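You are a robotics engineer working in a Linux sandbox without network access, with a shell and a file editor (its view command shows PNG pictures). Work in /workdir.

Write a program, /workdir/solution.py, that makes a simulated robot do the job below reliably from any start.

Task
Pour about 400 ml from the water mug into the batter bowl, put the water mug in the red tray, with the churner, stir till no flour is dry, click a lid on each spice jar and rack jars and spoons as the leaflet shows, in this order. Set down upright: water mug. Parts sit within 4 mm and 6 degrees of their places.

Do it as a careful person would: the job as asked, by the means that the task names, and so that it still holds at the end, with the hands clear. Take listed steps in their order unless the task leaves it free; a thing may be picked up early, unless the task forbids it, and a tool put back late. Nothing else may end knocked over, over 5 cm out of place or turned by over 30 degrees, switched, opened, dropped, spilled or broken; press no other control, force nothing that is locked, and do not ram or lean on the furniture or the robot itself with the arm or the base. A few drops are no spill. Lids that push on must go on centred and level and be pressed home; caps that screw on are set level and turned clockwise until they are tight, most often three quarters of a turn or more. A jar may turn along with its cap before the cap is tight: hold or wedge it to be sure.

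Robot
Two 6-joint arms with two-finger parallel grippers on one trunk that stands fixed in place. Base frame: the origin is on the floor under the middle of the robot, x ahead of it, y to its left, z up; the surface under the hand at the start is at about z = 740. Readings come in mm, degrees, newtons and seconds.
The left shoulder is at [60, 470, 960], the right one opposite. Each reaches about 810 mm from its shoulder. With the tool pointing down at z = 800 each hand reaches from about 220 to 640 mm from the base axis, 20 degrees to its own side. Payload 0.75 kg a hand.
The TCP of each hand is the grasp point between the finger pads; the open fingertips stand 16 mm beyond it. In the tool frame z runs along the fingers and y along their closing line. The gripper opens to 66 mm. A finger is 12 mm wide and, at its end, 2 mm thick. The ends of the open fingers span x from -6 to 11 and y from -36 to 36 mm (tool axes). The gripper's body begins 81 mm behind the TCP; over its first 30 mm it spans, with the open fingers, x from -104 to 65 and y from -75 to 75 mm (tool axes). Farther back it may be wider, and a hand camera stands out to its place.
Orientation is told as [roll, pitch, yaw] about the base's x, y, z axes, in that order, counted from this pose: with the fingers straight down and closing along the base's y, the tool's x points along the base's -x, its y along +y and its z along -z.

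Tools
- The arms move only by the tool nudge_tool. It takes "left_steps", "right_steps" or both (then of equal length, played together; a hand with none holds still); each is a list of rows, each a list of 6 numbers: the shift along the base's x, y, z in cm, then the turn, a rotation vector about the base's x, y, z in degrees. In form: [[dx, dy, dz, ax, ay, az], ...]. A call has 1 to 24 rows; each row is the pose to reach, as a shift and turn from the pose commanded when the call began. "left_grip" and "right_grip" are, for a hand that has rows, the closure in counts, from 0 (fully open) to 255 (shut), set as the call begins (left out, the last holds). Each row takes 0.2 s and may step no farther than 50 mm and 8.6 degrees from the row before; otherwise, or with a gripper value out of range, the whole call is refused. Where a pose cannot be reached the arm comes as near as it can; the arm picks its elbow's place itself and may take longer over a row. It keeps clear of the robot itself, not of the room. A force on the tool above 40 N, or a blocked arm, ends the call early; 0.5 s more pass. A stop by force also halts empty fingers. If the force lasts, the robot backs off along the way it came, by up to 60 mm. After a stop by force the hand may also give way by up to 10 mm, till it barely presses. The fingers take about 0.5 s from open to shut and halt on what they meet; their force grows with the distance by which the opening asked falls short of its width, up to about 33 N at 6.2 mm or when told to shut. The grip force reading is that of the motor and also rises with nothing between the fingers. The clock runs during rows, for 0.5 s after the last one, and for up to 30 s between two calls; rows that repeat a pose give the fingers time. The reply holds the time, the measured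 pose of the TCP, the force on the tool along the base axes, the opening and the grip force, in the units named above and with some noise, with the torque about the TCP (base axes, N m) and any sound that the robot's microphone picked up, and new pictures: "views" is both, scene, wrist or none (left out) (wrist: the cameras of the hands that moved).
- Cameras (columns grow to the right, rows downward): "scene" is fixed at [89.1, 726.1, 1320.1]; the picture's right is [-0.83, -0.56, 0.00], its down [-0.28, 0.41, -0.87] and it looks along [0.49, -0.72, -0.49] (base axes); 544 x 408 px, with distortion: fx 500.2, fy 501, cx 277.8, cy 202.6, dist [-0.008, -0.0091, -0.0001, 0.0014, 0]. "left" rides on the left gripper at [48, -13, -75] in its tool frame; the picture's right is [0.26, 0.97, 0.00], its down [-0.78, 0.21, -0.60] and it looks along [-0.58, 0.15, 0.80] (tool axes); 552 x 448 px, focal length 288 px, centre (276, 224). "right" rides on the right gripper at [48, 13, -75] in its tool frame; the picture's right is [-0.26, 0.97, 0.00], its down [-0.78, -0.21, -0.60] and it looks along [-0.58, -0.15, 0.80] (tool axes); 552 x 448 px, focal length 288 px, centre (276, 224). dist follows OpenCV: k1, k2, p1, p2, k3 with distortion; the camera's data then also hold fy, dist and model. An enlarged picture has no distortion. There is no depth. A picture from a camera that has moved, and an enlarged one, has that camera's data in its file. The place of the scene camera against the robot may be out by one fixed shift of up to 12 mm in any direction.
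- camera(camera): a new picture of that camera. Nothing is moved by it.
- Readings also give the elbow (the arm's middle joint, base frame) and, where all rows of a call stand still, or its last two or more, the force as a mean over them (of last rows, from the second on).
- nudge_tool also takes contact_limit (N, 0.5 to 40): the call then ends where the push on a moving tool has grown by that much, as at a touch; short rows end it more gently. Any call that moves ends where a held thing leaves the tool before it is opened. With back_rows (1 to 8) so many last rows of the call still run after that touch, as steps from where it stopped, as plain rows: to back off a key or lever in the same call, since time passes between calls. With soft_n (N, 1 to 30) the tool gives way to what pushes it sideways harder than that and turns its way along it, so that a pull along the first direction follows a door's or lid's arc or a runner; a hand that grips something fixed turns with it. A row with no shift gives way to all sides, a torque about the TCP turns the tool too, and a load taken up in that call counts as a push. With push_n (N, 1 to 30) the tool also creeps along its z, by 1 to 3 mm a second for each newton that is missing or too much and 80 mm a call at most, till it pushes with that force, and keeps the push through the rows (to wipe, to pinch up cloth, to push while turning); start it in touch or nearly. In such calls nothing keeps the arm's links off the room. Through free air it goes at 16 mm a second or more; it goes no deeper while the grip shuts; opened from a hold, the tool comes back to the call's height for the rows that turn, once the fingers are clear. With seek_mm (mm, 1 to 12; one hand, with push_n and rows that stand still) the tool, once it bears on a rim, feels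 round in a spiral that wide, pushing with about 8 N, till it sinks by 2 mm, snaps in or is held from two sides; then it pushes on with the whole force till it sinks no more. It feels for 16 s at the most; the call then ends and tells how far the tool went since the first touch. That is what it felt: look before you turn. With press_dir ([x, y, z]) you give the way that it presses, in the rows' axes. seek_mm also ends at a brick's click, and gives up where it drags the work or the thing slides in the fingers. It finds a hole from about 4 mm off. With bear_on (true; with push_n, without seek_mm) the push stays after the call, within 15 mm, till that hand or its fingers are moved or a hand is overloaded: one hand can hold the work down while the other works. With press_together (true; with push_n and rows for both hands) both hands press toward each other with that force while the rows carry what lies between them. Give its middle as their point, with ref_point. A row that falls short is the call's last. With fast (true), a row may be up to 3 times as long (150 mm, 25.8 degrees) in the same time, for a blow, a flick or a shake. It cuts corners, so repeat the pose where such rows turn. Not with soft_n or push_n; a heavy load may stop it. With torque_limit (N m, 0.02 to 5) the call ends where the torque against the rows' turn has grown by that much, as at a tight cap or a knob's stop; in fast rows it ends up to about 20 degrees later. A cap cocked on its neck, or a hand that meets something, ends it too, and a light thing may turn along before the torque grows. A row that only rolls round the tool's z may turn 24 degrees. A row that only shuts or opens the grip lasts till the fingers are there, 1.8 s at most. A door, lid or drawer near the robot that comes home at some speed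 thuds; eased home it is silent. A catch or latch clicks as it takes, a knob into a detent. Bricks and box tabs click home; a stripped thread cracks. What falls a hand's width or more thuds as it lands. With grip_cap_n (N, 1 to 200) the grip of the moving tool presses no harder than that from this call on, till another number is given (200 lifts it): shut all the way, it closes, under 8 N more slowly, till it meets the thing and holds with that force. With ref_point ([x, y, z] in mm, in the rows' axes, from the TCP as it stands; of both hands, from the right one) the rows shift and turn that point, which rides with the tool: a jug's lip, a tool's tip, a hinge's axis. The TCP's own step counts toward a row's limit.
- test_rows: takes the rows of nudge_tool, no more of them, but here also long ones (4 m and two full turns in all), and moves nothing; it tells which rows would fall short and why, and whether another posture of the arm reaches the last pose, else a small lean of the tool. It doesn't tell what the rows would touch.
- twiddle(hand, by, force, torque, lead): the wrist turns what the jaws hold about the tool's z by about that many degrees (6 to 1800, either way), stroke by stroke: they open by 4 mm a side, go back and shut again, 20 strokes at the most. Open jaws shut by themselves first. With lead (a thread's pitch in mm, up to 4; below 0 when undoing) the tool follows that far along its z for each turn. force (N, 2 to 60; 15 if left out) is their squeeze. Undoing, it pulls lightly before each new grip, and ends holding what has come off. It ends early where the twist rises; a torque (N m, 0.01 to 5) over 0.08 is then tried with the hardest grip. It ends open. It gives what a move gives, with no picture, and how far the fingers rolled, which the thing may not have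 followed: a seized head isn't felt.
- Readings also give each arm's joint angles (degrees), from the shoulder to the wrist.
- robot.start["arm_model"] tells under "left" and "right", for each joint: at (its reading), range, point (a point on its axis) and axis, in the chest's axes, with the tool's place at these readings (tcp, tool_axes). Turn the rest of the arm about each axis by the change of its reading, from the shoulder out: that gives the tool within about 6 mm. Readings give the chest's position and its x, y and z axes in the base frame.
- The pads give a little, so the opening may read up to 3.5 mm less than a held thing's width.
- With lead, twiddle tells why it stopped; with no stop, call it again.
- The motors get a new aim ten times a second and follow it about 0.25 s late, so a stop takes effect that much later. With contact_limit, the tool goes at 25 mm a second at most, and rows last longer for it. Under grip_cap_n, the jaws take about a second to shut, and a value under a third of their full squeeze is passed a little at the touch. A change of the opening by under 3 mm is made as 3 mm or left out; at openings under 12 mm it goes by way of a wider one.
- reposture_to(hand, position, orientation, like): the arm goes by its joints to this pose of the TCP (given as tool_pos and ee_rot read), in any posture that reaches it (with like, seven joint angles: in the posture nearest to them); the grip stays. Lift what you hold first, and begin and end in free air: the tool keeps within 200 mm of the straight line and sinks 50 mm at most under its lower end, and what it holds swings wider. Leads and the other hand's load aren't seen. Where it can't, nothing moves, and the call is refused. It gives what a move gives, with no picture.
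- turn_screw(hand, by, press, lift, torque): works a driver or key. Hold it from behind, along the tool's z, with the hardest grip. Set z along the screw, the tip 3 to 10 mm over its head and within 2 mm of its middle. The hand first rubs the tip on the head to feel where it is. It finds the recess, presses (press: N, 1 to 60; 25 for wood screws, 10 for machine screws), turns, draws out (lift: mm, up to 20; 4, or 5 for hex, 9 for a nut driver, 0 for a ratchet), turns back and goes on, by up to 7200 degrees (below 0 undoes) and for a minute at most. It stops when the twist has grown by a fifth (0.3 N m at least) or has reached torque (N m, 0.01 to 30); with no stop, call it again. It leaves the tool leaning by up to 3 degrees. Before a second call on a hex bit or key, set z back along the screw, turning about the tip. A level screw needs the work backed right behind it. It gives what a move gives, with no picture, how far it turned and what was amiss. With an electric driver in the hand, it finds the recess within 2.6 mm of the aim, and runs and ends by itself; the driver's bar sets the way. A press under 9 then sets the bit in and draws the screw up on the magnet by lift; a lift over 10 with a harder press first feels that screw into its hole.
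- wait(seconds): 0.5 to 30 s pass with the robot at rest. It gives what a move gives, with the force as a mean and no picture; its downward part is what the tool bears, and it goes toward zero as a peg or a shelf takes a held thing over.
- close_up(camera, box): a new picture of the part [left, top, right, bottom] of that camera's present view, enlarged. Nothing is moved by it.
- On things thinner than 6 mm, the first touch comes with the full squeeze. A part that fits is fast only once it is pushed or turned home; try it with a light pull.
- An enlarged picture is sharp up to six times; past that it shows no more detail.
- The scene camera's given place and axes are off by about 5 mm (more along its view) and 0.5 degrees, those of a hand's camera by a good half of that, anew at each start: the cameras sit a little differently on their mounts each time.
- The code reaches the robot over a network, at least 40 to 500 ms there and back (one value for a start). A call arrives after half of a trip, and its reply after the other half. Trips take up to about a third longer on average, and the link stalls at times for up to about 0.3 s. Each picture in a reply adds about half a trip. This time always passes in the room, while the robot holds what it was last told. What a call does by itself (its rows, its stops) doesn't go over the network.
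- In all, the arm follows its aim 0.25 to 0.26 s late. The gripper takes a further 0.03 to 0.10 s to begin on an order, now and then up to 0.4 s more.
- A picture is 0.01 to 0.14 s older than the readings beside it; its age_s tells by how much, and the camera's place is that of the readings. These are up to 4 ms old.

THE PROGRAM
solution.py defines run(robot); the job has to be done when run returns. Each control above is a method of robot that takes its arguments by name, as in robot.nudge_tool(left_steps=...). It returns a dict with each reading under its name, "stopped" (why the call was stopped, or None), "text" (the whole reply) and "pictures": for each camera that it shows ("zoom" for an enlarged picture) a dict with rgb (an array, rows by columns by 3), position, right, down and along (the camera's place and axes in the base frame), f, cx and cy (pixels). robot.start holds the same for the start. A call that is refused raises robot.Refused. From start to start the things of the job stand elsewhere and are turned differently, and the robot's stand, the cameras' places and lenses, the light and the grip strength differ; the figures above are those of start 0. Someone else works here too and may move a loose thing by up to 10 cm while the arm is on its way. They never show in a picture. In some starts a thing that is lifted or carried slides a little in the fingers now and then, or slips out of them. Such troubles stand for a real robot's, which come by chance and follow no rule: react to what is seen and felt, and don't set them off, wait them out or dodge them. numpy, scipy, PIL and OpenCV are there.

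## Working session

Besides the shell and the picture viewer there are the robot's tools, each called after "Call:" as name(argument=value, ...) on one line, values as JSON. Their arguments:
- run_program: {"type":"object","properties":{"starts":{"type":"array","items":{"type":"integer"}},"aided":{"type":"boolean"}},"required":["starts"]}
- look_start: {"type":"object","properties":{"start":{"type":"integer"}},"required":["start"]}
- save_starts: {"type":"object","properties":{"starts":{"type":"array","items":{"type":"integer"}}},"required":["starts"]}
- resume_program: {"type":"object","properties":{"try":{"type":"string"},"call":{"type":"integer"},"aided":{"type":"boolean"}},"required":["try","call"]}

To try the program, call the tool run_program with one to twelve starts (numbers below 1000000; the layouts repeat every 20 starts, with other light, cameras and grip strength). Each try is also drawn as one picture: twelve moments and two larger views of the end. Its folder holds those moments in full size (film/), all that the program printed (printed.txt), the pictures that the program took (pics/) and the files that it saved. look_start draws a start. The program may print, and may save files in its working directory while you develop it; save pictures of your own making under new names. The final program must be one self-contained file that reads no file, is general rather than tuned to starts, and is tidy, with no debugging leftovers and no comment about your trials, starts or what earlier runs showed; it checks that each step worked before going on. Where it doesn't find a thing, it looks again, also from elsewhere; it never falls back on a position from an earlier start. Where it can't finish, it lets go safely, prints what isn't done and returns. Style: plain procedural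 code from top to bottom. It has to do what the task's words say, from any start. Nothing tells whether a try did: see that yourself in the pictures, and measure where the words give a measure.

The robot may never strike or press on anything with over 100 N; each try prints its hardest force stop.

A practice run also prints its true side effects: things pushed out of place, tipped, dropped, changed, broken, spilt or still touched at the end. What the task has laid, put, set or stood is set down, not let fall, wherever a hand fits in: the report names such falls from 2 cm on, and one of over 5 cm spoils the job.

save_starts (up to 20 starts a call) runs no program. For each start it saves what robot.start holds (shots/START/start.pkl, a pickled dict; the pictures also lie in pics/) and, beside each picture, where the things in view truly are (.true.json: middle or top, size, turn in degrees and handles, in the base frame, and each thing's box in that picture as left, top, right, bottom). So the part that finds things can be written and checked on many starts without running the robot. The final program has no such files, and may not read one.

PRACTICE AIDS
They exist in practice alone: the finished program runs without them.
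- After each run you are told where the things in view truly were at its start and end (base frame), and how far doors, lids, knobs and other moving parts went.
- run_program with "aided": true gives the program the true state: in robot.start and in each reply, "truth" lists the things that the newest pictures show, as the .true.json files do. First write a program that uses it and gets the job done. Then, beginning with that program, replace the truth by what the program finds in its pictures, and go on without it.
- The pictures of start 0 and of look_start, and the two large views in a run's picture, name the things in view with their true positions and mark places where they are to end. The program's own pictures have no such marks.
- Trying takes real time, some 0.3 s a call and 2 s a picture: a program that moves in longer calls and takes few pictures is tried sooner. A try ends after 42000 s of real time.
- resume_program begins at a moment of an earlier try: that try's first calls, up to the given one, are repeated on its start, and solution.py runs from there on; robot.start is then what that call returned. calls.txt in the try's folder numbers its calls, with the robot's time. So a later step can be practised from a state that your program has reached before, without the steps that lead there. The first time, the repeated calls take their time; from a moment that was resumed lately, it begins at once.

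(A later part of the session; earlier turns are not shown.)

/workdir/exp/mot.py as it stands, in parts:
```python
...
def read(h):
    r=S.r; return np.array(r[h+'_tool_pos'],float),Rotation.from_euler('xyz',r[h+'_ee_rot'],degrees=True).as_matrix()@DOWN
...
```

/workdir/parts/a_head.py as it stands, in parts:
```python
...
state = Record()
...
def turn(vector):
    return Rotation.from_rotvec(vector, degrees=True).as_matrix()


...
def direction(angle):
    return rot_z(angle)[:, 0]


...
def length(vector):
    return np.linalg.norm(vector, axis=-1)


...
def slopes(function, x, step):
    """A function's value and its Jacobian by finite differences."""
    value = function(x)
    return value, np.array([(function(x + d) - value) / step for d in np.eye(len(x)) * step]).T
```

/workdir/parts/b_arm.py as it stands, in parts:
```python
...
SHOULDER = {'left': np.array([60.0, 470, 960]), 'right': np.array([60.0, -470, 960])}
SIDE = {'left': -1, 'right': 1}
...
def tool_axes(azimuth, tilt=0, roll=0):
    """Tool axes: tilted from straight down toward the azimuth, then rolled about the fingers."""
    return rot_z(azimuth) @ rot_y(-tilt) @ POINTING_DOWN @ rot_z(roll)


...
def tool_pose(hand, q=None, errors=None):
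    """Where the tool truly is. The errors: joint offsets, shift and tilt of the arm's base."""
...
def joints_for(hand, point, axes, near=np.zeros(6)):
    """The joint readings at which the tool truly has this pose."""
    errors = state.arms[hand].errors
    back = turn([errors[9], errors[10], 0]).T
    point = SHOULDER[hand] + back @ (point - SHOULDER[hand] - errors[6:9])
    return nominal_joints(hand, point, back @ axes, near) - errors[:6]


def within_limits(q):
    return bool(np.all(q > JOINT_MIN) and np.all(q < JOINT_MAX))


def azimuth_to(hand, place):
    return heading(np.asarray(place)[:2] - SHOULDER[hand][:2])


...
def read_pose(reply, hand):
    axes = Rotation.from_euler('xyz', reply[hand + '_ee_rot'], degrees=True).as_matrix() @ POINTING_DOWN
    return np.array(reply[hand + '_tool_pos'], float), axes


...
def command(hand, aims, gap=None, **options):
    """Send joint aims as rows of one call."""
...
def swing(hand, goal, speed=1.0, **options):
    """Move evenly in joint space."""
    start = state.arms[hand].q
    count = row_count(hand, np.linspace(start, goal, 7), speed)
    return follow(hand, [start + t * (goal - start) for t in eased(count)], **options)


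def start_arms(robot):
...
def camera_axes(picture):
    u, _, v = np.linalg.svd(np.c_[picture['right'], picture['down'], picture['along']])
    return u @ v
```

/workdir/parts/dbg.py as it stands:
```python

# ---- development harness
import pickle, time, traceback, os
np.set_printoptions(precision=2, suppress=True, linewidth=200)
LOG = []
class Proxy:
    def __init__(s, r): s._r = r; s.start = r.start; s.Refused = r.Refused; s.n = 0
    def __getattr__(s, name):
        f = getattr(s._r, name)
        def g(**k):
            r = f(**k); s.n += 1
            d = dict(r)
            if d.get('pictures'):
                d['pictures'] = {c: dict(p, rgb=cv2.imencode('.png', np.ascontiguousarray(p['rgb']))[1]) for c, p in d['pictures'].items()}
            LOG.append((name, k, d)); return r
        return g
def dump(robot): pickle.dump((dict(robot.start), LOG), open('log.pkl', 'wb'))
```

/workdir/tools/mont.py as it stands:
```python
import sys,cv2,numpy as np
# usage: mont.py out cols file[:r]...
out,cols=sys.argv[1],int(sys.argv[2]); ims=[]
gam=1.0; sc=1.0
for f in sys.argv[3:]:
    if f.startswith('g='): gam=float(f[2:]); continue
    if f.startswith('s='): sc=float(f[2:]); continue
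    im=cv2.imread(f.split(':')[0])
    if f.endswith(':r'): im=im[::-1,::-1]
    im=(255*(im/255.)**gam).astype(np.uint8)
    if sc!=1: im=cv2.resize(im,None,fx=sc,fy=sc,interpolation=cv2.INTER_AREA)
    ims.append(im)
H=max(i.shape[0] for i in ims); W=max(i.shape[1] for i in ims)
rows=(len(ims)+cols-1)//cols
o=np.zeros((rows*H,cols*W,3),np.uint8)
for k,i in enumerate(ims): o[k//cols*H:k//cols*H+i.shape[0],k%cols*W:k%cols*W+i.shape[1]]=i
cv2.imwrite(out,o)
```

Call:
run_program(starts=[0,7])

```text
start 0: the program ran to its end; ended at 256 s after 149 calls; force stops 0; side effects: none; picture: runs/008_start0/film.png
truly, at the start (base frame, mm): water mug middle [539.0, 286.0, 805.0], turned 109.0 degrees; batter bowl middle [640.0, 100.0, 780.0], turned -92.0 degrees; mug tray top [734.0, 281.0, 745.0], turned -86.0 degrees; churner middle [455.0, 146.0, 756.0], turned -1.0 degrees; teak spice rack middle [688.0, -176.0, 754.0], turned -92.0 degrees; turmeric jar middle [459.0, -82.0, 769.0], turned -33.0 degrees; chilli jar middle [315.0, -185.0, 769.0], turned -129.0 degrees; mustard jar middle [545.0, -297.0, 769.0], turned -46.0 degrees; salt jar middle [547.0, -162.0, 769.0], turned -137.0 degrees; cumin jar middle [461.0, -318.0, 769.0], turned 82.0 degrees; coriander jar middle [373.0, -276.0, 769.0], turned 89.0 degrees; tasting spoon middle [772.0, -435.0, 758.0], turned -78.0 degrees; tasting spoon middle [684.0, -482.0, 758.0], turned -104.0 degrees; steel jar lid middle [376.0, 252.0, 747.0], turned 15.0 degrees; steel jar lid middle [561.0, -58.0, 747.0], turned -102.0 degrees; steel jar lid middle [347.0, 90.0, 747.0], turned 167.0 degrees
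truly, at the end (base frame, mm): water mug middle [539.0, 286.0, 805.0], turned 109.0 degrees; batter bowl middle [640.0, 100.0, 780.0], turned -92.0 degrees; mug tray top [734.0, 281.0, 745.0], turned -86.0 degrees; churner middle [455.0, 146.0, 756.0], turned -1.0 degrees; teak spice rack middle [688.0, -176.0, 754.0], turned -92.0 degrees; turmeric jar middle [459.0, -82.0, 769.0], turned -33.0 degrees; chilli jar middle [315.0, -185.0, 769.0], turned -129.0 degrees; mustard jar middle [545.0, -297.0, 769.0], turned -46.0 degrees; salt jar middle [547.0, -162.0, 769.0], turned -137.0 degrees; cumin jar middle [461.0, -318.0, 769.0], turned 82.0 degrees; coriander jar middle [373.0, -276.0, 769.0], turned 89.0 degrees; tasting spoon middle [772.0, -435.0, 758.0], turned -78.0 degrees; tasting spoon middle [684.0, -482.0, 758.0], turned -104.0 degrees; steel jar lid middle [376.0, 252.0, 747.0], turned 15.0 degrees; steel jar lid middle [561.0, -58.0, 747.0], turned -102.0 degrees; steel jar lid middle [347.0, 90.0, 747.0], turned 167.0 degrees
 0.2] [-0.4 -0.4  0.9] [-0.0  0.2 -1.1] [ 0.8 -0.1 -0.2] [ 0.3  0.0  0.2] [-0.2 -0.8  0.4]
[-0.7  1.4  0.6] [ 0.0 -1.1 -1.3] [ 0.3  1.4  1.9] [-0.6  0.5 -1.6] [-0.8  0.6 -0.8] [ 0.2 -0.4 -0.2] [ 1.0  0.2 -0.7] [-0.1  0.1  0.5]
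[ 0.2 -1.2  4.7] [-0.4 -0.1  2.5] [ 0.0  0.0  0.8] [-0.8  0.0 -1.8] [ 0.3  0.1  1.3] [ 1.1  0.1  2.1] [-0.2  0.2 -0.8] [ 0.6  0.5  0.3]
[-0.4  0.0 -1.9] [ 0.8 -1.2  0.2] [-0.2 -0.2 -0.7] [-0.6  0.1 -1.4] [ 0.2 -0.3 -1.0] [ 1.0 -0.3  1.1] [ 0.7 -0.3 -0.4] [-0.7 -0.3 -0.2]
[-1.2 -0.2 -0.7] [ 0.7  2.0 -1.2] [-0.7 -0.2 -1.2] [-0.3 -0.6  0.1] [ 0.9 -0.2  0.8] [ 0.3  0.4  0.9] [ 0.2  0.3 -0.4] [-0.4  0.3 -0.1]
[-0.2 -0.2  1.1] [ 0.2 -0.2  0.0] [-0.7  0.1 -1.4] [-1.6  0.2 -1.0] [-0.7 -0.9 -0.8] [ 0.5 -0.8  0.4] [-0.4  0.8 -1.0] [ 0.5  0.2  1.4]
[ 0.6 -0.8 -0.5] [ 0.6 -0.7  2.2] [ 0.3  0.2  0.4] [-0.7  0.4 -0.8] [-0.4  0.4 -0.5] [ 0.1 -0.1 -1.5] [-0.0 -0.1  1.2] [-0.7  0.6 -1.3]
[-0.5  0.5 -1.8] [ 0.8  0.5  1.0] [-0.3 -0.1 -0.7] [ 0.0 -0.2 -0.8] [ 0.1 -0.7 -0.8] [ 0.1 -0.1 -0.6] [ 0.4 -0.0  0.4] [-0.7 -0.5 -1.3]
[[-0.19 -0.66 -0.59 -0.14 -0.06 -0.  ]
 [ 0.14  0.68 -0.08  0.07  0.12  0.39]]
lag0 [-0.01 -0.58 -0.53  0.02  0.1   0.1 ] [0.   0.88 0.21 0.   0.   0.  ]
[ 0.0 -1.3  0.6] [-1.1 -0.1 -2.2] [-0.4  0.6 -0.4] [-0.3 -0.4  0.1] [ 0.9  1.3  1.1] [-0.7  0.2 -0.6] [-0.9  0.3 -0.4] [ 0.3 -0.5  0.1]
[-2.0  0.2 -1.9] [ 0.5  0.3  0.6] [-0.3  0.4 -0.7] [-0.7  0.4 -0.8] [-0.4 -0.4 -1.0] [ 0.4 -0.1 -0.2] [-0.2 -0.1  0.7] [ 0.2 -0.1  0.8]
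[-0.4 -0.7  0.2] [-0.1 -0.6 -1.8] [-0.0  0.5  1.1] [-0.2 -0.2 -0.6] [-0.1  0.3 -1.2] [ 0.3  0.4  0.5] [-0.5  0.5 -1.5] [ 0.7  0.5  0.5]
[-1.1  0.0  1.1] [-0.5  0.2 -0.0] [-0.8  0.2 -0.5] [-1.0  0.4 -2.7] [-0.9 -1.0 -2.0] [ 0.6 -0.2  3.0] [ 0.9  0.9  2.0] [-0.1  0.7 -0.2]
[ 0.6  0.0 -0.8] [ 0.1 -0.1  0.9] [ 0.1 -0.3 -0.1] [ 0.1 -0.5 -1.0] [ 0.5 -0.4 -0.7] [ 0.3  0.8 -0.1] [-1.0  0.1 -0.5] [-0.6 -1.3 -1.5]
[ 1.0  0.9  2.1] [ 0.3 -0.7  0.5] [-1.8 -0.2 -1.4] [-1.6  0.8 -0.6] [ 1.3  0.5  2.1] [ 0.6  0.4  1.8] [ 0.2  0.4 -0.2] [ 0.2 -0.2 -0.5]
[ 0.9 -1.0  1.3] [ 0.5 -0.6 -2.6] [-0.6  0.3 -0.7] [ 0.7  0.3  2.0] [-1.4  0.3 -0.7] [ 0.2 -0.1 -0.6] [ 0.6  0.0  0.4] [ 0.1 -0.4  0.0]
[-0.8  0.6  1.4] [-0.0 -0.1  0.5] [ 0.6 -0.2 -0.5] [ 0.7 -0.2 -0.4] [-0.1  0.1  0.8] [-0.2  0.2  0.5] [ 0.0  0.4 -0.6] [-0.6  0.2 -1.4]
[ 1.0  0.9  3.2] [ 1.1  0.4  3.5] [ 0.1 -0.2  1.7] [-0.4 -0.2  0.7] [ 0.4  0.1 -1.9] [ 0.2  0.4  1.2] [ 0.1  0.0 -1.4] [-1.0 -0.2 -2.8]
[[ 0.03 -0.79 -0.74 -0.06 -0.22 -0.08]
 [ 0.13  0.68  0.08  0.1   0.22  0.13]]

start 7: the program ran to its end; ended at 242 s after 149 calls; force stops 0; side effects: none; picture: runs/008_start7/film.png
truly, at the start (base frame, mm): water mug middle [501.0, 367.0, 805.0], turned -84.0 degrees; batter bowl middle [604.0, 107.0, 780.0], turned -98.0 degrees; mug tray top [691.0, 313.0, 745.0], turned -87.0 degrees; churner middle [383.0, 139.0, 756.0], turned 4.0 degrees; teak spice rack middle [620.0, -179.0, 754.0], turned -90.0 degrees; turmeric jar middle [484.0, -315.0, 769.0], turned 178.0 degrees; chilli jar middle [445.0, -83.0, 769.0], turned -78.0 degrees; mustard jar middle [518.0, -385.0, 769.0], turned 163.0 degrees; salt jar middle [612.0, -394.0, 769.0], turned -70.0 degrees; cumin jar middle [279.0, -38.0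, 769.0], turned 77.0 degrees; coriander jar middle [312.0, 42.0, 769.0], turned -66.0 degrees; tasting spoon middle [651.0, -507.0, 758.0], turned -16.0 degrees; tasting spoon middle [481.0, -516.0, 758.0], turned -145.0 degrees; steel jar lid middle [306.0, -124.0, 747.0], turned -106.0 degrees; steel jar lid middle [481.0, -177.0, 747.0], turned -127.0 degrees; steel jar lid middle [302.0, -212.0, 747.0], turned 1.0 degrees
truly, at the end (base frame, mm): water mug middle [501.0, 367.0, 805.0], turned -84.0 degrees; batter bowl middle [604.0, 107.0, 780.0], turned -98.0 degrees; mug tray top [691.0, 313.0, 745.0], turned -87.0 degrees; churner middle [383.0, 139.0, 756.0], turned 4.0 degrees; teak spice rack middle [620.0, -179.0, 754.0], turned -90.0 degrees; turmeric jar middle [484.0, -315.0, 769.0], turned 178.0 degrees; chilli jar middle [445.0, -83.0, 769.0], turned -78.0 degrees; mustard jar middle [518.0, -385.0, 769.0], turned 163.0 degrees; salt jar middle [612.0, -394.0, 769.0], turned -70.0 degrees; cumin jar middle [279.0, -38.0, 769.0], turned 77.0 degrees; coriander jar middle [312.0, 42.0, 769.0], turned -66.0 degrees; tasting spoon middle [651.0, -507.0, 758.0], turned -16.0 degrees; tasting spoon middle [481.0, -516.0, 758.0], turned -145.0 degrees; steel jar lid middle [306.0, -124.0, 747.0], turned -106.0 degrees; steel jar lid middle [481.0, -177.0, 747.0], turned -127.0 degrees; steel jar lid middle [302.0, -212.0, 747.0], turned 1.0 degrees
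 0.1] [-1.4 -0.0 -1.5] [-0.3  0.9 -1.0] [ 1.3 -0.4 -0.4] [ 0.4  0.2 -0.1] [ 0.0  0.1  0.3]
[ 0.8 -0.1 -0.0] [-1.2 -0.4 -1.1] [-0.8  0.4  1.3] [-2.0  0.7 -1.6] [ 0.5  0.3 -0.6] [-1.4 -0.9 -0.8] [ 0.4  0.2 -0.4] [ 0.2 -0.0  0.0]
[ 0.4  0.3  3.1] [-0.2  1.4  0.0] [ 0.2  0.5 -0.0] [ 0.2  0.4  0.0] [-0.7 -1.0 -2.0] [ 1.3  0.3  1.4] [-1.6 -0.4  0.5] [-1.8  0.2 -0.9]
[ 0.2 -0.8 -1.0] [ 0.6  2.1  1.2] [-0.5  0.1 -0.6] [-0.3  0.1 -0.7] [-0.2 -0.3 -0.6] [-0.9  0.3  0.8] [-0.1  0.5 -0.9] [ 0.0 -0.1 -0.0]
[-0.3  0.3  0.2] [ 1.3  0.9 -1.0] [ 1.0 -0.4 -0.0] [ 0.8 -0.3  0.7] [-0.1 -0.3  0.1] [-1.4  0.7 -1.7] [ 1.7  0.6  1.9] [-0.4 -0.3  1.1]
[-0.1 -0.8 -0.2] [ 1.2  2.4 -0.2] [ 0.5  1.3 -1.2] [ 0.3  0.7  0.6] [-0.7  0.3  0.8] [-0.4  0.0 -0.7] [ 0.2  0.0  0.3] [-0.5 -0.0  0.2]
[-1.0 -0.1  0.9] [-0.6  0.1  1.4] [ 0.6  0.0  0.7] [ 0.5  0.5  0.8] [ 0.3  0.7 -0.0] [-0.3 -1.5 -2.3] [-0.6  0.6 -0.3] [-0.2 -0.0 -0.5]
[ 0.5  0.9  2.0] [ 0.0 -0.9 -1.1] [-0.6  1.3  0.2] [ 0.1  1.8  0.5] [-0.1 -0.8  0.3] [ 0.3  0.4 -0.1] [ 0.3  0.1  0.1] [-0.7 -1.3 -0.6]
[[-0.09 -0.87 -0.89 -0.16 -0.1  -0.12]
 [ 0.13  0.77  0.01  0.18  0.15  0.45]]
lag0 [ 0.   -0.43 -0.77 -0.13  0.3   0.2 ] [0.   0.87 0.21 0.   0.   0.  ]
[-1.8  1.1 -2.3] [ 1.6 -1.4 -0.4] [-0.4  0.3  0.1] [-1.8  0.5  0.1] [ 0.5  0.1 -0.5] [ 0.7  0.1 -0.7] [ 0.8  0.1 -0.5] [ 0.4  0.1  0.4]
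[-2.1 -1.5  0.0] [-1.1 -0.9 -0.1] [-0.5  0.4 -0.7] [ 0.0  0.2 -0.2] [ 0.5  0.1  0.0] [ 0.3 -0.0  1.6] [-1.1  0.1 -0.9] [ 0.3 -0.0 -0.9]
[ 0.9 -1.1  0.9] [-1.3  0.1  0.3] [-0.7  0.2 -2.4] [-0.2 -0.9 -0.2] [ 0.5 -0.3  1.2] [ 1.2  0.3  1.9] [ 0.6  0.3 -0.2] [-0.1  0.4 -0.5]
[-1.0  1.6  0.3] [ 0.3 -0.5  2.0] [-0.2 -0.9  0.5] [ 0.1  0.1 -0.4] [-0.4  0.1 -1.6] [ 0.6  0.3 -0.5] [-1.3  0.2 -3.0] [-1.0  0.3 -1.3]
[-0.3  0.2  0.1] [ 2.0  0.3  1.7] [-0.0  0.5 -1.0] [-0.7  0.5  0.6] [-0.1 -0.3 -0.2] [-0.0 -0.1 -0.2] [ 0.4  0.1  1.4] [ 0.4  0.1  0.2]
[ 1.3 -0.5 -1.6] [ 0.5 -0.6  0.6] [-0.6 -0.5 -0.4] [ 0.1 -0.0 -0.2] [-0.6  0.1 -1.2] [-0.1  0.9 -0.5] [-0.1  0.8  0.7] [-0.2 -0.8  0.5]
[ 0.8  0.4  1.1] [ 0.0  0.3 -2.6] [-0.1 -0.1 -0.2] [-0.4 -0.0  0.2] [-0.2  0.3 -0.4] [-0.9 -0.5 -1.3] [-0.7 -1.4 -0.5] [-0.0 -0.9  0.4]
[-0.2 -0.5  0.6] [ 0.5  0.4  1.3] [ 0.3  0.4  0.6] [-0.1  0.4 -0.0] [-0.7  0.3 -0.7] [ 0.0 -0.3  0.3] [ 0.8  0.3  0.0] [-0.5  0.5 -0.9]
[-1.9 -1.4  1.4] [ 0.8 -0.2  2.8] [ 0.4 -0.1  0.2] [-0.2  0.4  0.3] [-0.2  0.5  0.4] [ 1.1  0.6 -0.5] [ 0.2  0.1 -0.2] [-0.7 -0.6 -0.8]
[[-0.21 -0.86 -0.53 -0.14 -0.25 -0.2 ]
 [ 0.12  0.72  0.28  0.21  0.06  0.05]]
```

```bash
cd /workdir
head -c 900 runs/008_start0/printed.txt; ls runs/008_start0; cat > /tmp/sv.py <<'EOF'
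exec(open('parts/a_head.py').read()); exec(open('parts/b_arm.py').read())
import pickle,json,glob
np.set_printoptions(precision=2, suppress=True, linewidth=200)
st=pickle.load(open('shots/0/start.pkl','rb')); h='right'
p,R=read_pose(st,h); pic=st['pictures'][h]; mt,mR=R.T@(pic['position']-p),R.T@camera_axes(pic)
print(mt,mR, pic['position'],pic['right'])
state.arms={h:Record(errors=np.zeros(17))}
g=cv2.cvtColor(pic['rgb'],cv2.COLOR_RGB2GRAY); dark=cv2.morphologyEx((g<35).astype(np.uint8),cv2.MORPH_OPEN,np.ones((5,5))); free=cv2.dilate(dark,np.ones((31,31)))==0
def cam(q,e):
    p,R=tool_pose(h,q,e); return p+R@(mt+e[11:14]),R@mR@turn(e[14:17])
X=np.array([[x,y,765] for x in range(230,790,60) for y in range(-640,140,60)],float)
def vis(q):
    c,C=cam(q,np.zeros(17)); d=(X-c)@C; u=d[:,:2]/d[:,2:]*288.5+[276,224]
    ok=(d[:,2]>50)&(u[:,0]>25)&(u[:,0]<527)&(u[:,1]>25)&(u[:,1]<423)&(length(X-c)<560)&((c[2]-765)/length(X-c)>.45); ui=np.clip(u,0,[551,447]).astype(int)
    return ok&free[ui[:,1],ui[:,0]]
rng=np.random.default_rng(0); cands=[]
LM=[rng.choice(np.where((X[:,0]<650)&(X[:,1]>-480))[0],11,replace=False) for _ in range(3)]
while len(cands)<500:
    s=(rng.integers(26,54)*10,rng.integers(-4,11)*5,rng.integers(95,111)*10,rng.integers(-5,9)*5,rng.integers(-10,11)*15)
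    p=SHOULDER[h]+direction(s[1])*s[0]; p[2]=s[2]; R=tool_axes(*s[1:2],*s[3:]); q=joints_for(h,p,R)
    if not within_limits(q) or p[0]>560 or p[1]>-40 or p[0]<250 or q[4]<20 or q[4]>119: continue
    v=vis(q); Hs=[]
    for L in LM:
        H=np.zeros((39,39))
        c0,C0=cam(q,np.zeros(17))
        for k,i in enumerate(L):
            if v[i]:
                def f(z): c,C=cam(q,z[:17]); d=(X[i]+[z[17],z[18],0]-c)@C; return d[:2]/d[2]*288.5
                _,J=slopes(f,np.zeros(19),.01); A=np.zeros((2,39)); A[:,:17]=J[:,:17]; A[:,17+2*k:19+2*k]=J[:,17:]; H+=A.T@A/.5**2
        Hs.append(H)
    cands.append((s,v,np.array(Hs)))
sd=np.r_[.7,.7,.7,2,2,3,6,6,6,.3,.3,2,2,2,.3,.3,.3,[100]*22]; P0=np.diag(1/sd**2)
T=[]
for L in LM:
    rows=[]
    for k,i in enumerate(L):
        q=joints_for(h,X[i],tool_axes(azimuth_to(h,X[i]),10))
        _,J=slopes(lambda z:tool_pose(h,q,z)[0],np.zeros(17),.01); A=np.zeros((3,39)); A[:,:17]=J; A[:2,17+2*k:19+2*k]=-np.eye(2); rows.append(A)
    T.append(np.vstack(rows))
def cost(I,full=False):
    H=sum(cands[i][2] for i in I); n=sum(cands[i][1]*1 for i in I)
    e=np.mean([np.einsum('ij,ij->i',t@np.linalg.inv(P0+Hh),t).reshape(-1,3).mean(0) for t,Hh in zip(T,H)],0)**.5
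    return (e,n) if full else length(e)+3*np.mean(np.maximum(0,2-n))+ .5*np.mean(np.maximum(0,3-n))
for N in (8,):
    I=list(range(N))
    for it in range(3):
        for k in range(N): I[k]=min(range(len(cands)),key=lambda j:cost(I[:k]+[j]+I[k+1:]))
    e,n=cost(I,True); print(N,e); print(sorted([tuple(int(x) for x in cands[i][0]) for i in I],key=lambda s:s[4])); print(n.reshape(10,-1)[::-1,::-1])
EOF
python /tmp/sv.py
```

```text
t: 1.9
left_tool_pos: [318.2, 153.0, 1065.1]
left_ee_rot: [1.0, 0.7, -0.1]
left_wrist_force: [-3.1, 4.5, -3.3]
left_torque: [-0.11, -0.16, -0.03]
left_finger_gap: 66.1
left_gripper_force: 0.2
left_joint angles: [50.9, 10.7, 0.0, 75.3, 0.0, 95.3, 50.7]
left_elbow: [132.0, 381.1, 1244.1]
right_tool_pos: [265.4, -113.0, 1065.5]
right_ee_rot: [-0.8, 0.6, 0.2]
right_wrist_force: [-3.4, -3.6, -4.1]
right_torque: [0.16, -0.11, 0.02]
right_finger_gap: 66.1
right_gripper_force: 0.0
right_joint angles: [6
/workdir/runs/008_start0 True
lag0 [ 0.06 -0.37 -1.35 -0.11  0.67  0.26] [0.   0.88 0.21 0.   0.   0.  ]
[-0.4  0.9 -2.3] [-0.4 -0.0  0.1] [-1.4 -0.1 -1.7] [-0.7  0.7 -0.6] [-1.1 -0.2 -0.4] [ 1.2 -0.1 -0.7] [ 0.6 -0.3  0.3] [-0.2 -0.8  0.1]
[-1.0 -0.5  1.0] [-1.0 -1.3 -2.3] [-0.8  0.0  0.2] [-0.4 -0.4  0.9] [-0.0  0.2 -1.1] [ 0.8 -0.1 -0.2] [ 0.3  0.0  0.2] [-0.2 -0.8  0.4]
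[-0.7  1.4  0.6] [ 0.0calls.txt
film
film.png
log.pkl
pics
printed.txt
solution.py
[ 47.77  13.38 -74.91] [[-0.26 -0.78 -0.58]
 [ 0.97 -0.21 -0.15]
 [ 0.   -0.6   0.8 ]] [ 218.6  -98.3 1140.1] [ 0.25  0.97 -0.01]
8 [0.81 0.81 1.14]
[(480, 25, 990, 35, -135), (390, 45, 1080, 10, -105), (270, 45, 990, 30, -45), (330, 5, 1060, -25, 0), (410, 40, 960, -15, 15), (380, 20, 1010, -25, 30), (330, 35, 960, -25, 60), (350, 25, 1050, 20, 90)]
[[0 1 0 1 1 1 2 2 2 2 2 0 0]
 [1 2 2 2 1 2 3 2 3 3 3 2 2]
 [2 2 2 2 3 3 3 3 3 4 4 4 2]
 [0 1 3 2 3 3 3 2 2 2 4 4 2]
 [1 2 3 2 2 3 2 5 3 4 3 4 2]
 [1 2 2 3 3 3 2 3 4 4 3 1 2]
 [3 3 3 3 4 4 3 4 5 5 2 1 1]
 [2 3 3 3 3 7 3 4 4 3 2 2 2]
 [3 3 3 4 4 5 3 4 4 3 2 2 2]
 [0 2 2 2 3 2 1 3 3 3 3 3 2]]
```

```bash
cd /workdir; cat > exp/e6.py <<'EOF'
SURVEY = [(350, 25, 1050, 20, 90), (330, 35, 960, -25, 60), (380, 20, 1010, -25, 30), (410, 40, 960, -15, 15),
          (400, 35, 1080, 5, 0), (330, 5, 1060, -25, 0), (440, -5, 1000, -5, -15), (270, 45, 990, 30, -45), (390, 45, 1080, 10, -105), (480, 25, 990, 35, -135)]
def run(robot):
    robot=Proxy(robot); start_arms(robot)
    for h in ('right','left'):
        for r,az,z,tilt,roll in SURVEY:
            az*=SIDE[h]; p=SHOULDER[h]+direction(az)*r; p[2]=z
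            swing(h,joints_for(h,p,tool_axes(az,tilt,roll*SIDE[h])))
            robot.wait(seconds=.5)
            robot.camera(camera=h)
        swing(h,joints_for(h,SHOULDER[h]+[250,0,100],tool_axes(0)))
    robot.camera(camera='scene')
    dump(robot)
EOF
cat parts/a_head.py parts/b_arm.py parts/dbg.py exp/e6.py > solution.py; python -c "import solution"
```

```text
(no output)
```

Call:
run_program(starts=[1,2,3,4,5,8,9,13], aided=true)

```text
start 1: the program ran to its end; ended at 110 s after 67 calls; force stops 0; side effects: none; picture: runs/009_start1/film.png
truly, at the start (base frame, mm): water mug middle [451.0, 331.0, 805.0], turned -158.0 degrees; batter bowl middle [584.0, 63.0, 780.0], turned -92.0 degrees; mug tray top [622.0, 251.0, 745.0], turned -107.0 degrees; churner middle [450.0, 113.0, 756.0], turned 2.0 degrees; teak spice rack middle [629.0, -243.0, 754.0], turned -91.0 degrees; turmeric jar middle [485.0, -251.0, 769.0], turned 86.0 degrees; chilli jar middle [295.0, 39.0, 769.0], turned 12.0 degrees; mustard jar middle [509.0, -318.0, 769.0], turned 88.0 degrees; salt jar middle [402.0, -280.0, 769.0], turned 46.0 degrees; cumin jar middle [661.0, -519.0, 769.0], turned 92.0 degrees; coriander jar middle [280.0, -264.0, 769.0], turned -162.0 degrees; tasting spoon middle [423.0, -582.0, 758.0], turned 151.0 degrees; tasting spoon middle [570.0, -505.0, 758.0], turned -96.0 degrees; steel jar lid middle [317.0, -43.0, 747.0], turned 149.0 degrees; steel jar lid middle [463.0, -86.0, 747.0], turned 103.0 degrees; steel jar lid middle [490.0, -165.0, 747.0], turned 172.0 degrees
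truly, at the end (base frame, mm): water mug middle [451.0, 331.0, 805.0], turned -158.0 degrees; batter bowl middle [584.0, 63.0, 780.0], turned -92.0 degrees; mug tray top [622.0, 251.0, 745.0], turned -107.0 degrees; churner middle [450.0, 113.0, 756.0], turned 2.0 degrees; teak spice rack middle [629.0, -243.0, 754.0], turned -91.0 degrees; turmeric jar middle [485.0, -251.0, 769.0], turned 86.0 degrees; chilli jar middle [295.0, 39.0, 769.0], turned 12.0 degrees; mustard jar middle [509.0, -318.0, 769.0], turned 88.0 degrees; salt jar middle [402.0, -280.0, 769.0], turned 46.0 degrees; cumin jar middle [661.0, -519.0, 769.0], turned 92.0 degrees; coriander jar middle [280.0, -264.0, 769.0], turned -162.0 degrees; tasting spoon middle [423.0, -582.0, 758.0], turned 151.0 degrees; tasting spoon middle [570.0, -505.0, 758.0], turned -96.0 degrees; steel jar lid middle [317.0, -43.0, 747.0], turned 149.0 degrees; steel jar lid middle [463.0, -86.0, 747.0], turned 103.0 degrees; steel jar lid middle [490.0, -165.0, 747.0], turned 172.0 degrees

start 2: the program ran to its end; ended at 110 s after 67 calls; force stops 0; side effects: none; picture: runs/009_start2/film.png
truly, at the start (base frame, mm): water mug middle [475.0, 293.0, 805.0], turned -175.0 degrees; batter bowl middle [630.0, 55.0, 780.0], turned -90.0 degrees; mug tray top [641.0, 250.0, 745.0], turned -66.0 degrees; churner middle [455.0, 106.0, 756.0], turned -2.0 degrees; teak spice rack middle [703.0, -225.0, 754.0], turned -88.0 degrees; turmeric jar middle [391.0, -20.0, 769.0], turned -102.0 degrees; chilli jar middle [367.0, 143.0, 769.0], turned -148.0 degrees; mustard jar middle [311.0, -187.0, 769.0], turned 9.0 degrees; salt jar middle [564.0, -271.0, 769.0], turned 11.0 degrees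; cumin jar middle [738.0, -559.0, 769.0], turned 167.0 degrees; coriander jar middle [519.0, 190.0, 769.0], turned -74.0 degrees; tasting spoon middle [385.0, -357.0, 758.0], turned -171.0 degrees; tasting spoon middle [599.0, -542.0, 758.0], turned -91.0 degrees; steel jar lid middle [544.0, -81.0, 747.0], turned 103.0 degrees; steel jar lid middle [567.0, -168.0, 747.0], turned 97.0 degrees; steel jar lid middle [551.0, -387.0, 747.0], turned -78.0 degrees
truly, at the end (base frame, mm): water mug middle [475.0, 293.0, 805.0], turned -175.0 degrees; batter bowl middle [630.0, 55.0, 780.0], turned -90.0 degrees; mug tray top [641.0, 250.0, 745.0], turned -66.0 degrees; churner middle [455.0, 106.0, 756.0], turned -2.0 degrees; teak spice rack middle [703.0, -225.0, 754.0], turned -88.0 degrees; turmeric jar middle [391.0, -20.0, 769.0], turned -102.0 degrees; chilli jar middle [367.0, 143.0, 769.0], turned -148.0 degrees; mustard jar middle [311.0, -187.0, 769.0], turned 9.0 degrees; salt jar middle [564.0, -271.0, 769.0], turned 11.0 degrees; cumin jar middle [738.0, -559.0, 769.0], turned 167.0 degrees; coriander jar middle [519.0, 190.0, 769.0], turned -74.0 degrees; tasting spoon middle [385.0, -357.0, 758.0], turned -171.0 degrees; tasting spoon middle [599.0, -542.0, 758.0], turned -91.0 degrees; steel jar lid middle [544.0, -81.0, 747.0], turned 103.0 degrees; steel jar lid middle [567.0, -168.0, 747.0], turned 97.0 degrees; steel jar lid middle [551.0, -387.0, 747.0], turned -78.0 degrees

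start 3: the program ran to its end; ended at 118 s after 67 calls; force stops 0; side effects: none; picture: runs/009_start3/film.png
truly, at the start (base frame, mm): water mug middle [497.0, 390.0, 805.0], turned 115.0 degrees; batter bowl middle [637.0, 202.0, 780.0], turned -176.0 degrees; mug tray top [751.0, 380.0, 745.0], turned -88.0 degrees; churner middle [405.0, 246.0, 756.0], turned -1.0 degrees; teak spice rack middle [632.0, -89.0, 754.0], turned -88.0 degrees; turmeric jar middle [507.0, -93.0, 769.0], turned -70.0 degrees; chilli jar middle [489.0, 117.0, 769.0], turned 177.0 degrees; mustard jar middle [451.0, -18.0, 769.0], turned -175.0 degrees; salt jar middle [339.0, 31.0, 769.0], turned 99.0 degrees; cumin jar middle [512.0, -167.0, 769.0], turned 18.0 degrees; coriander jar middle [330.0, 194.0, 769.0], turned -17.0 degrees; tasting spoon middle [695.0, -349.0, 758.0], turned -98.0 degrees; tasting spoon middle [605.0, -343.0, 758.0], turned -109.0 degrees; steel jar lid middle [424.0, 55.0, 747.0], turned -92.0 degrees; steel jar lid middle [306.0, -225.0, 747.0], turned 17.0 degrees; steel jar lid middle [235.0, 54.0, 747.0], turned -147.0 degrees
truly, at the end (base frame, mm): water mug middle [497.0, 390.0, 805.0], turned 115.0 degrees; batter bowl middle [637.0, 202.0, 780.0], turned -176.0 degrees; churner middle [405.0, 246.0, 756.0], turned -1.0 degrees; teak spice rack middle [632.0, -89.0, 754.0], turned -88.0 degrees; turmeric jar middle [507.0, -93.0, 769.0], turned -70.0 degrees; chilli jar middle [489.0, 117.0, 769.0], turned 177.0 degrees; mustard jar middle [451.0, -18.0, 769.0], turned -175.0 degrees; salt jar middle [339.0, 31.0, 769.0], turned 99.0 degrees; cumin jar middle [512.0, -167.0, 769.0], turned 18.0 degrees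; coriander jar middle [330.0, 194.0, 769.0], turned -17.0 degrees; tasting spoon middle [695.0, -349.0, 758.0], turned -98.0 degrees; tasting spoon middle [605.0, -343.0, 758.0], turned -109.0 degrees; steel jar lid middle [424.0, 55.0, 747.0], turned -92.0 degrees; steel jar lid middle [306.0, -225.0, 747.0], turned 17.0 degrees; steel jar lid middle [235.0, 54.0, 747.0], turned -147.0 degrees; steel jar lid middle [330.0, -360.0, 747.0], turned -146.0 degrees

start 4: the program ran to its end; ended at 123 s after 67 calls; force stops 0; side effects: none; picture: runs/009_start4/film.png
truly, at the start (base frame, mm): water mug middle [464.0, 339.0, 805.0], turned -172.0 degrees; batter bowl middle [553.0, 109.0, 780.0], turned -87.0 degrees; mug tray top [667.0, 327.0, 745.0], turned -80.0 degrees; churner middle [405.0, 146.0, 756.0], turned -1.0 degrees; teak spice rack middle [637.0, -169.0, 754.0], turned -94.0 degrees; turmeric jar middle [486.0, -285.0, 769.0], turned -118.0 degrees; chilli jar middle [405.0, -283.0, 769.0], turned -146.0 degrees; mustard jar middle [436.0, -365.0, 769.0], turned -110.0 degrees; salt jar middle [500.0, -155.0, 769.0], turned -151.0 degrees; cumin jar middle [364.0, -516.0, 769.0], turned -37.0 degrees; coriander jar middle [418.0, -106.0, 769.0], turned 131.0 degrees; tasting spoon middle [651.0, -429.0, 758.0], turned -92.0 degrees; tasting spoon middle [573.0, -434.0, 758.0], turned -84.0 degrees; steel jar lid middle [413.0, -9.0, 747.0], turned -88.0 degrees; steel jar lid middle [241.0, -202.0, 747.0], turned -165.0 degrees; steel jar lid middle [302.0, 69.0, 747.0], turned 28.0 degrees
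truly, at the end (base frame, mm): water mug middle [464.0, 339.0, 805.0], turned -172.0 degrees; batter bowl middle [553.0, 109.0, 780.0], turned -87.0 degrees; mug tray top [667.0, 327.0, 745.0], turned -80.0 degrees; churner middle [405.0, 146.0, 756.0], turned -1.0 degrees; teak spice rack middle [637.0, -169.0, 754.0], turned -94.0 degrees; turmeric jar middle [486.0, -285.0, 769.0], turned -118.0 degrees; chilli jar middle [405.0, -283.0, 769.0], turned -146.0 degrees; mustard jar middle [436.0, -365.0, 769.0], turned -110.0 degrees; salt jar middle [500.0, -155.0, 769.0], turned -151.0 degrees; cumin jar middle [364.0, -516.0, 769.0], turned -37.0 degrees; coriander jar middle [418.0, -106.0, 769.0], turned 131.0 degrees; tasting spoon middle [651.0, -429.0, 758.0], turned -92.0 degrees; tasting spoon middle [573.0, -434.0, 758.0], turned -84.0 degrees; steel jar lid middle [413.0, -9.0, 747.0], turned -88.0 degrees; steel jar lid middle [241.0, -202.0, 747.0], turned -165.0 degrees; steel jar lid middle [302.0, 69.0, 747.0], turned 28.0 degrees

start 5: the program ran to its end; ended at 129 s after 67 calls; force stops 0; side effects: none; picture: runs/009_start5/film.png
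truly, at the start (base frame, mm): water mug middle [495.0, 242.0, 805.0], turned 120.0 degrees; batter bowl middle [606.0, 53.0, 780.0], turned -94.0 degrees; mug tray top [710.0, 269.0, 745.0], turned -73.0 degrees; churner middle [365.0, 122.0, 756.0], turned 10.0 degrees; teak spice rack middle [643.0, -245.0, 754.0], turned -95.0 degrees; turmeric jar middle [600.0, -589.0, 769.0], turned -16.0 degrees; chilli jar middle [284.0, -298.0, 769.0], turned -68.0 degrees; mustard jar middle [603.0, -459.0, 769.0], turned -147.0 degrees; salt jar middle [512.0, -202.0, 769.0], turned 125.0 degrees; cumin jar middle [418.0, -146.0, 769.0], turned 14.0 degrees; coriander jar middle [500.0, -359.0, 769.0], turned 64.0 degrees; tasting spoon middle [691.0, -562.0, 758.0], turned -100.0 degrees; tasting spoon middle [501.0, -629.0, 758.0], turned -134.0 degrees; steel jar lid middle [299.0, -66.0, 747.0], turned -103.0 degrees; steel jar lid middle [382.0, -309.0, 747.0], turned -5.0 degrees; steel jar lid middle [436.0, -219.0, 747.0], turned -102.0 degrees
truly, at the end (base frame, mm): water mug middle [495.0, 242.0, 805.0], turned 120.0 degrees; batter bowl middle [606.0, 53.0, 780.0], turned -94.0 degrees; churner middle [365.0, 122.0, 756.0], turned 10.0 degrees; teak spice rack middle [643.0, -245.0, 754.0], turned -95.0 degrees; turmeric jar middle [600.0, -589.0, 769.0], turned -16.0 degrees; chilli jar middle [284.0, -298.0, 769.0], turned -68.0 degrees; mustard jar middle [603.0, -459.0, 769.0], turned -147.0 degrees; salt jar middle [512.0, -202.0, 769.0], turned 125.0 degrees; cumin jar middle [418.0, -146.0, 769.0], turned 14.0 degrees; coriander jar middle [500.0, -359.0, 769.0], turned 64.0 degrees; tasting spoon middle [691.0, -562.0, 758.0], turned -100.0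 degrees; tasting spoon middle [501.0, -629.0, 758.0], turned -134.0 degrees; steel jar lid middle [299.0, -66.0, 747.0], turned -103.0 degrees; steel jar lid middle [382.0, -309.0, 747.0], turned -5.0 degrees; steel jar lid middle [436.0, -219.0, 747.0], turned -102.0 degrees; steel jar lid middle [410.0, -429.0, 747.0], turned -134.0 degrees

start 8: the program ran to its end; ended at 126 s after 67 calls; force stops 0; side effects: none; picture: runs/009_start8/film.png
truly, at the start (base frame, mm): water mug middle [506.0, 306.0, 805.0], turned -77.0 degrees; batter bowl middle [578.0, 101.0, 780.0], turned -93.0 degrees; mug tray top [721.0, 303.0, 745.0], turned -82.0 degrees; churner middle [401.0, 161.0, 756.0], turned 2.0 degrees; teak spice rack middle [642.0, -174.0, 754.0], turned -91.0 degrees; turmeric jar middle [454.0, -194.0, 769.0], turned -19.0 degrees; chilli jar middle [340.0, 178.0, 769.0], turned -170.0 degrees; mustard jar middle [764.0, -499.0, 769.0], turned 57.0 degrees; salt jar middle [314.0, 67.0, 769.0], turned -67.0 degrees; cumin jar middle [334.0, -221.0, 769.0], turned 47.0 degrees; coriander jar middle [420.0, -115.0, 769.0], turned -136.0 degrees; tasting spoon middle [593.0, -433.0, 758.0], turned 147.0 degrees; tasting spoon middle [489.0, -489.0, 758.0], turned 95.0 degrees; steel jar lid middle [512.0, -111.0, 747.0], turned -56.0 degrees; steel jar lid middle [332.0, -63.0, 747.0], turned -64.0 degrees; steel jar lid middle [249.0, -77.0, 747.0], turned 59.0 degrees
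truly, at the end (base frame, mm): water mug middle [506.0, 306.0, 805.0], turned -77.0 degrees; batter bowl middle [578.0, 101.0, 780.0], turned -93.0 degrees; churner middle [401.0, 161.0, 756.0], turned 2.0 degrees; teak spice rack middle [642.0, -174.0, 754.0], turned -91.0 degrees; turmeric jar middle [454.0, -194.0, 769.0], turned -19.0 degrees; chilli jar middle [340.0, 178.0, 769.0], turned -170.0 degrees; mustard jar middle [764.0, -499.0, 769.0], turned 57.0 degrees; salt jar middle [314.0, 67.0, 769.0], turned -67.0 degrees; cumin jar middle [334.0, -221.0, 769.0], turned 47.0 degrees; coriander jar middle [420.0, -115.0, 769.0], turned -136.0 degrees; tasting spoon middle [593.0, -433.0, 758.0], turned 147.0 degrees; tasting spoon middle [489.0, -489.0, 758.0], turned 95.0 degrees; steel jar lid middle [512.0, -111.0, 747.0], turned -56.0 degrees; steel jar lid middle [332.0, -63.0, 747.0], turned -64.0 degrees; steel jar lid middle [249.0, -77.0, 747.0], turned 59.0 degrees; steel jar lid middle [241.0, -344.0, 747.0], turned -35.0 degrees

start 9: the program ran to its end; ended at 111 s after 67 calls; force stops 0; side effects: none; picture: runs/009_start9/film.png
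truly, at the start (base frame, mm): water mug middle [494.0, 290.0, 805.0], turned 113.0 degrees; batter bowl middle [582.0, 108.0, 780.0], turned -90.0 degrees; mug tray top [723.0, 315.0, 745.0], turned -95.0 degrees; churner middle [398.0, 190.0, 756.0], turned -2.0 degrees; teak spice rack middle [634.0, -180.0, 754.0], turned -88.0 degrees; turmeric jar middle [260.0, -265.0, 769.0], turned -128.0 degrees; chilli jar middle [517.0, -42.0, 769.0], turned -82.0 degrees; mustard jar middle [367.0, -490.0, 769.0], turned 174.0 degrees; salt jar middle [505.0, -230.0, 769.0], turned 99.0 degrees; cumin jar middle [458.0, -298.0, 769.0], turned 88.0 degrees; coriander jar middle [324.0, -10.0, 769.0], turned -67.0 degrees; tasting spoon middle [739.0, -470.0, 758.0], turned -132.0 degrees; tasting spoon middle [588.0, -436.0, 758.0], turned -77.0 degrees; steel jar lid middle [411.0, -128.0, 747.0], turned 83.0 degrees; steel jar lid middle [507.0, -119.0, 747.0], turned -99.0 degrees; steel jar lid middle [374.0, -358.0, 747.0], turned 52.0 degrees
truly, at the end (base frame, mm): water mug middle [494.0, 290.0, 805.0], turned 113.0 degrees; batter bowl middle [582.0, 108.0, 780.0], turned -90.0 degrees; churner middle [398.0, 190.0, 756.0], turned -2.0 degrees; teak spice rack middle [634.0, -180.0, 754.0], turned -88.0 degrees; turmeric jar middle [260.0, -265.0, 769.0], turned -128.0 degrees; chilli jar middle [517.0, -42.0, 769.0], turned -82.0 degrees; mustard jar middle [367.0, -490.0, 769.0], turned 174.0 degrees; salt jar middle [505.0, -230.0, 769.0], turned 99.0 degrees; cumin jar middle [458.0, -298.0, 769.0], turned 88.0 degrees; coriander jar middle [324.0, -10.0, 769.0], turned -67.0 degrees; tasting spoon middle [739.0, -470.0, 758.0], turned -132.0 degrees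; tasting spoon middle [588.0, -436.0, 758.0], turned -77.0 degrees; steel jar lid middle [411.0, -128.0, 747.0], turned 83.0 degrees; steel jar lid middle [507.0, -119.0, 747.0], turned -99.0 degrees; steel jar lid middle [374.0, -358.0, 747.0], turned 52.0 degrees; steel jar lid middle [414.0, -31.0, 747.0], turned 61.0 degrees

start 13: the program ran to its end; ended at 141 s after 67 calls; force stops 0; side effects: none; picture: runs/009_start13/film.png
truly, at the start (base frame, mm): water mug middle [478.0, 358.0, 805.0], turned 141.0 degrees; batter bowl middle [581.0, 117.0, 780.0], turned -89.0 degrees; mug tray top [686.0, 310.0, 745.0], turned -106.0 degrees; churner middle [417.0, 118.0, 756.0], turned -8.0 degrees; teak spice rack middle [651.0, -163.0, 754.0], turned -88.0 degrees; turmeric jar middle [305.0, -355.0, 769.0], turned 46.0 degrees; chilli jar middle [513.0, -71.0, 769.0], turned -4.0 degrees; mustard jar middle [328.0, -476.0, 769.0], turned 103.0 degrees; salt jar middle [441.0, -53.0, 769.0], turned 117.0 degrees; cumin jar middle [476.0, -401.0, 769.0], turned 173.0 degrees; coriander jar middle [351.0, -267.0, 769.0], turned -18.0 degrees; tasting spoon middle [707.0, -430.0, 758.0], turned -90.0 degrees; tasting spoon middle [436.0, -493.0, 758.0], turned 33.0 degrees; steel jar lid middle [292.0, 16.0, 747.0], turned 28.0 degrees; steel jar lid middle [480.0, -168.0, 747.0], turned 55.0 degrees; steel jar lid middle [357.0, -71.0, 747.0], turned -47.0 degrees
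truly, at the end (base frame, mm): water mug middle [478.0, 358.0, 805.0], turned 141.0 degrees; batter bowl middle [581.0, 117.0, 780.0], turned -89.0 degrees; churner middle [417.0, 118.0, 756.0], turned -8.0 degrees; teak spice rack middle [651.0, -163.0, 754.0], turned -88.0 degrees; turmeric jar middle [305.0, -355.0, 769.0], turned 46.0 degrees; chilli jar middle [513.0, -71.0, 769.0], turned -4.0 degrees; mustard jar middle [328.0, -476.0, 769.0], turned 103.0 degrees; salt jar middle [441.0, -53.0, 769.0], turned 117.0 degrees; cumin jar middle [476.0, -401.0, 769.0], turned 173.0 degrees; coriander jar middle [351.0, -267.0, 769.0], turned -18.0 degrees; tasting spoon middle [707.0, -430.0, 758.0], turned -90.0 degrees; tasting spoon middle [436.0, -493.0, 758.0], turned 33.0 degrees; steel jar lid middle [292.0, 16.0, 747.0], turned 28.0 degrees; steel jar lid middle [480.0, -168.0, 747.0], turned 55.0 degrees; steel jar lid middle [357.0, -71.0, 747.0], turned -47.0 degrees; steel jar lid middle [482.0, -318.0, 747.0], turned -112.0 degrees
```

```bash
cd /workdir
ls runs/009_start2/pics | head -50 | tr '\n' ' '; python tools/mont.py view/a.png 5 s=.55 g=.8 $(ls runs/009_start2/pics/*_{right,left}.png | grep -v 000_)
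```

```text
000_left.json 000_left.png 000_right.json 000_right.png 000_scene.json 000_scene.png 006_right.json 006_right.png 010_right.json 010_right.png 013_right.json 013_right.png 017_right.json 017_right.png 020_right.json 020_right.png 024_right.json 024_right.png 027_right.json 027_right.png 031_right.json 031_right.png 035_right.json 035_right.png 038_right.json 038_right.png 046_left.json 046_left.png 050_left.json 050_left.png 053_left.json 053_left.png 057_left.json 057_left.png 060_left.json 060_left.png 064_left.json 064_left.png 067_left.json 067_left.png 071_left.json 071_left.png 075_left.json 075_left.png 078_left.json 078_left.png 083_scene.json 083_scene.png 
```

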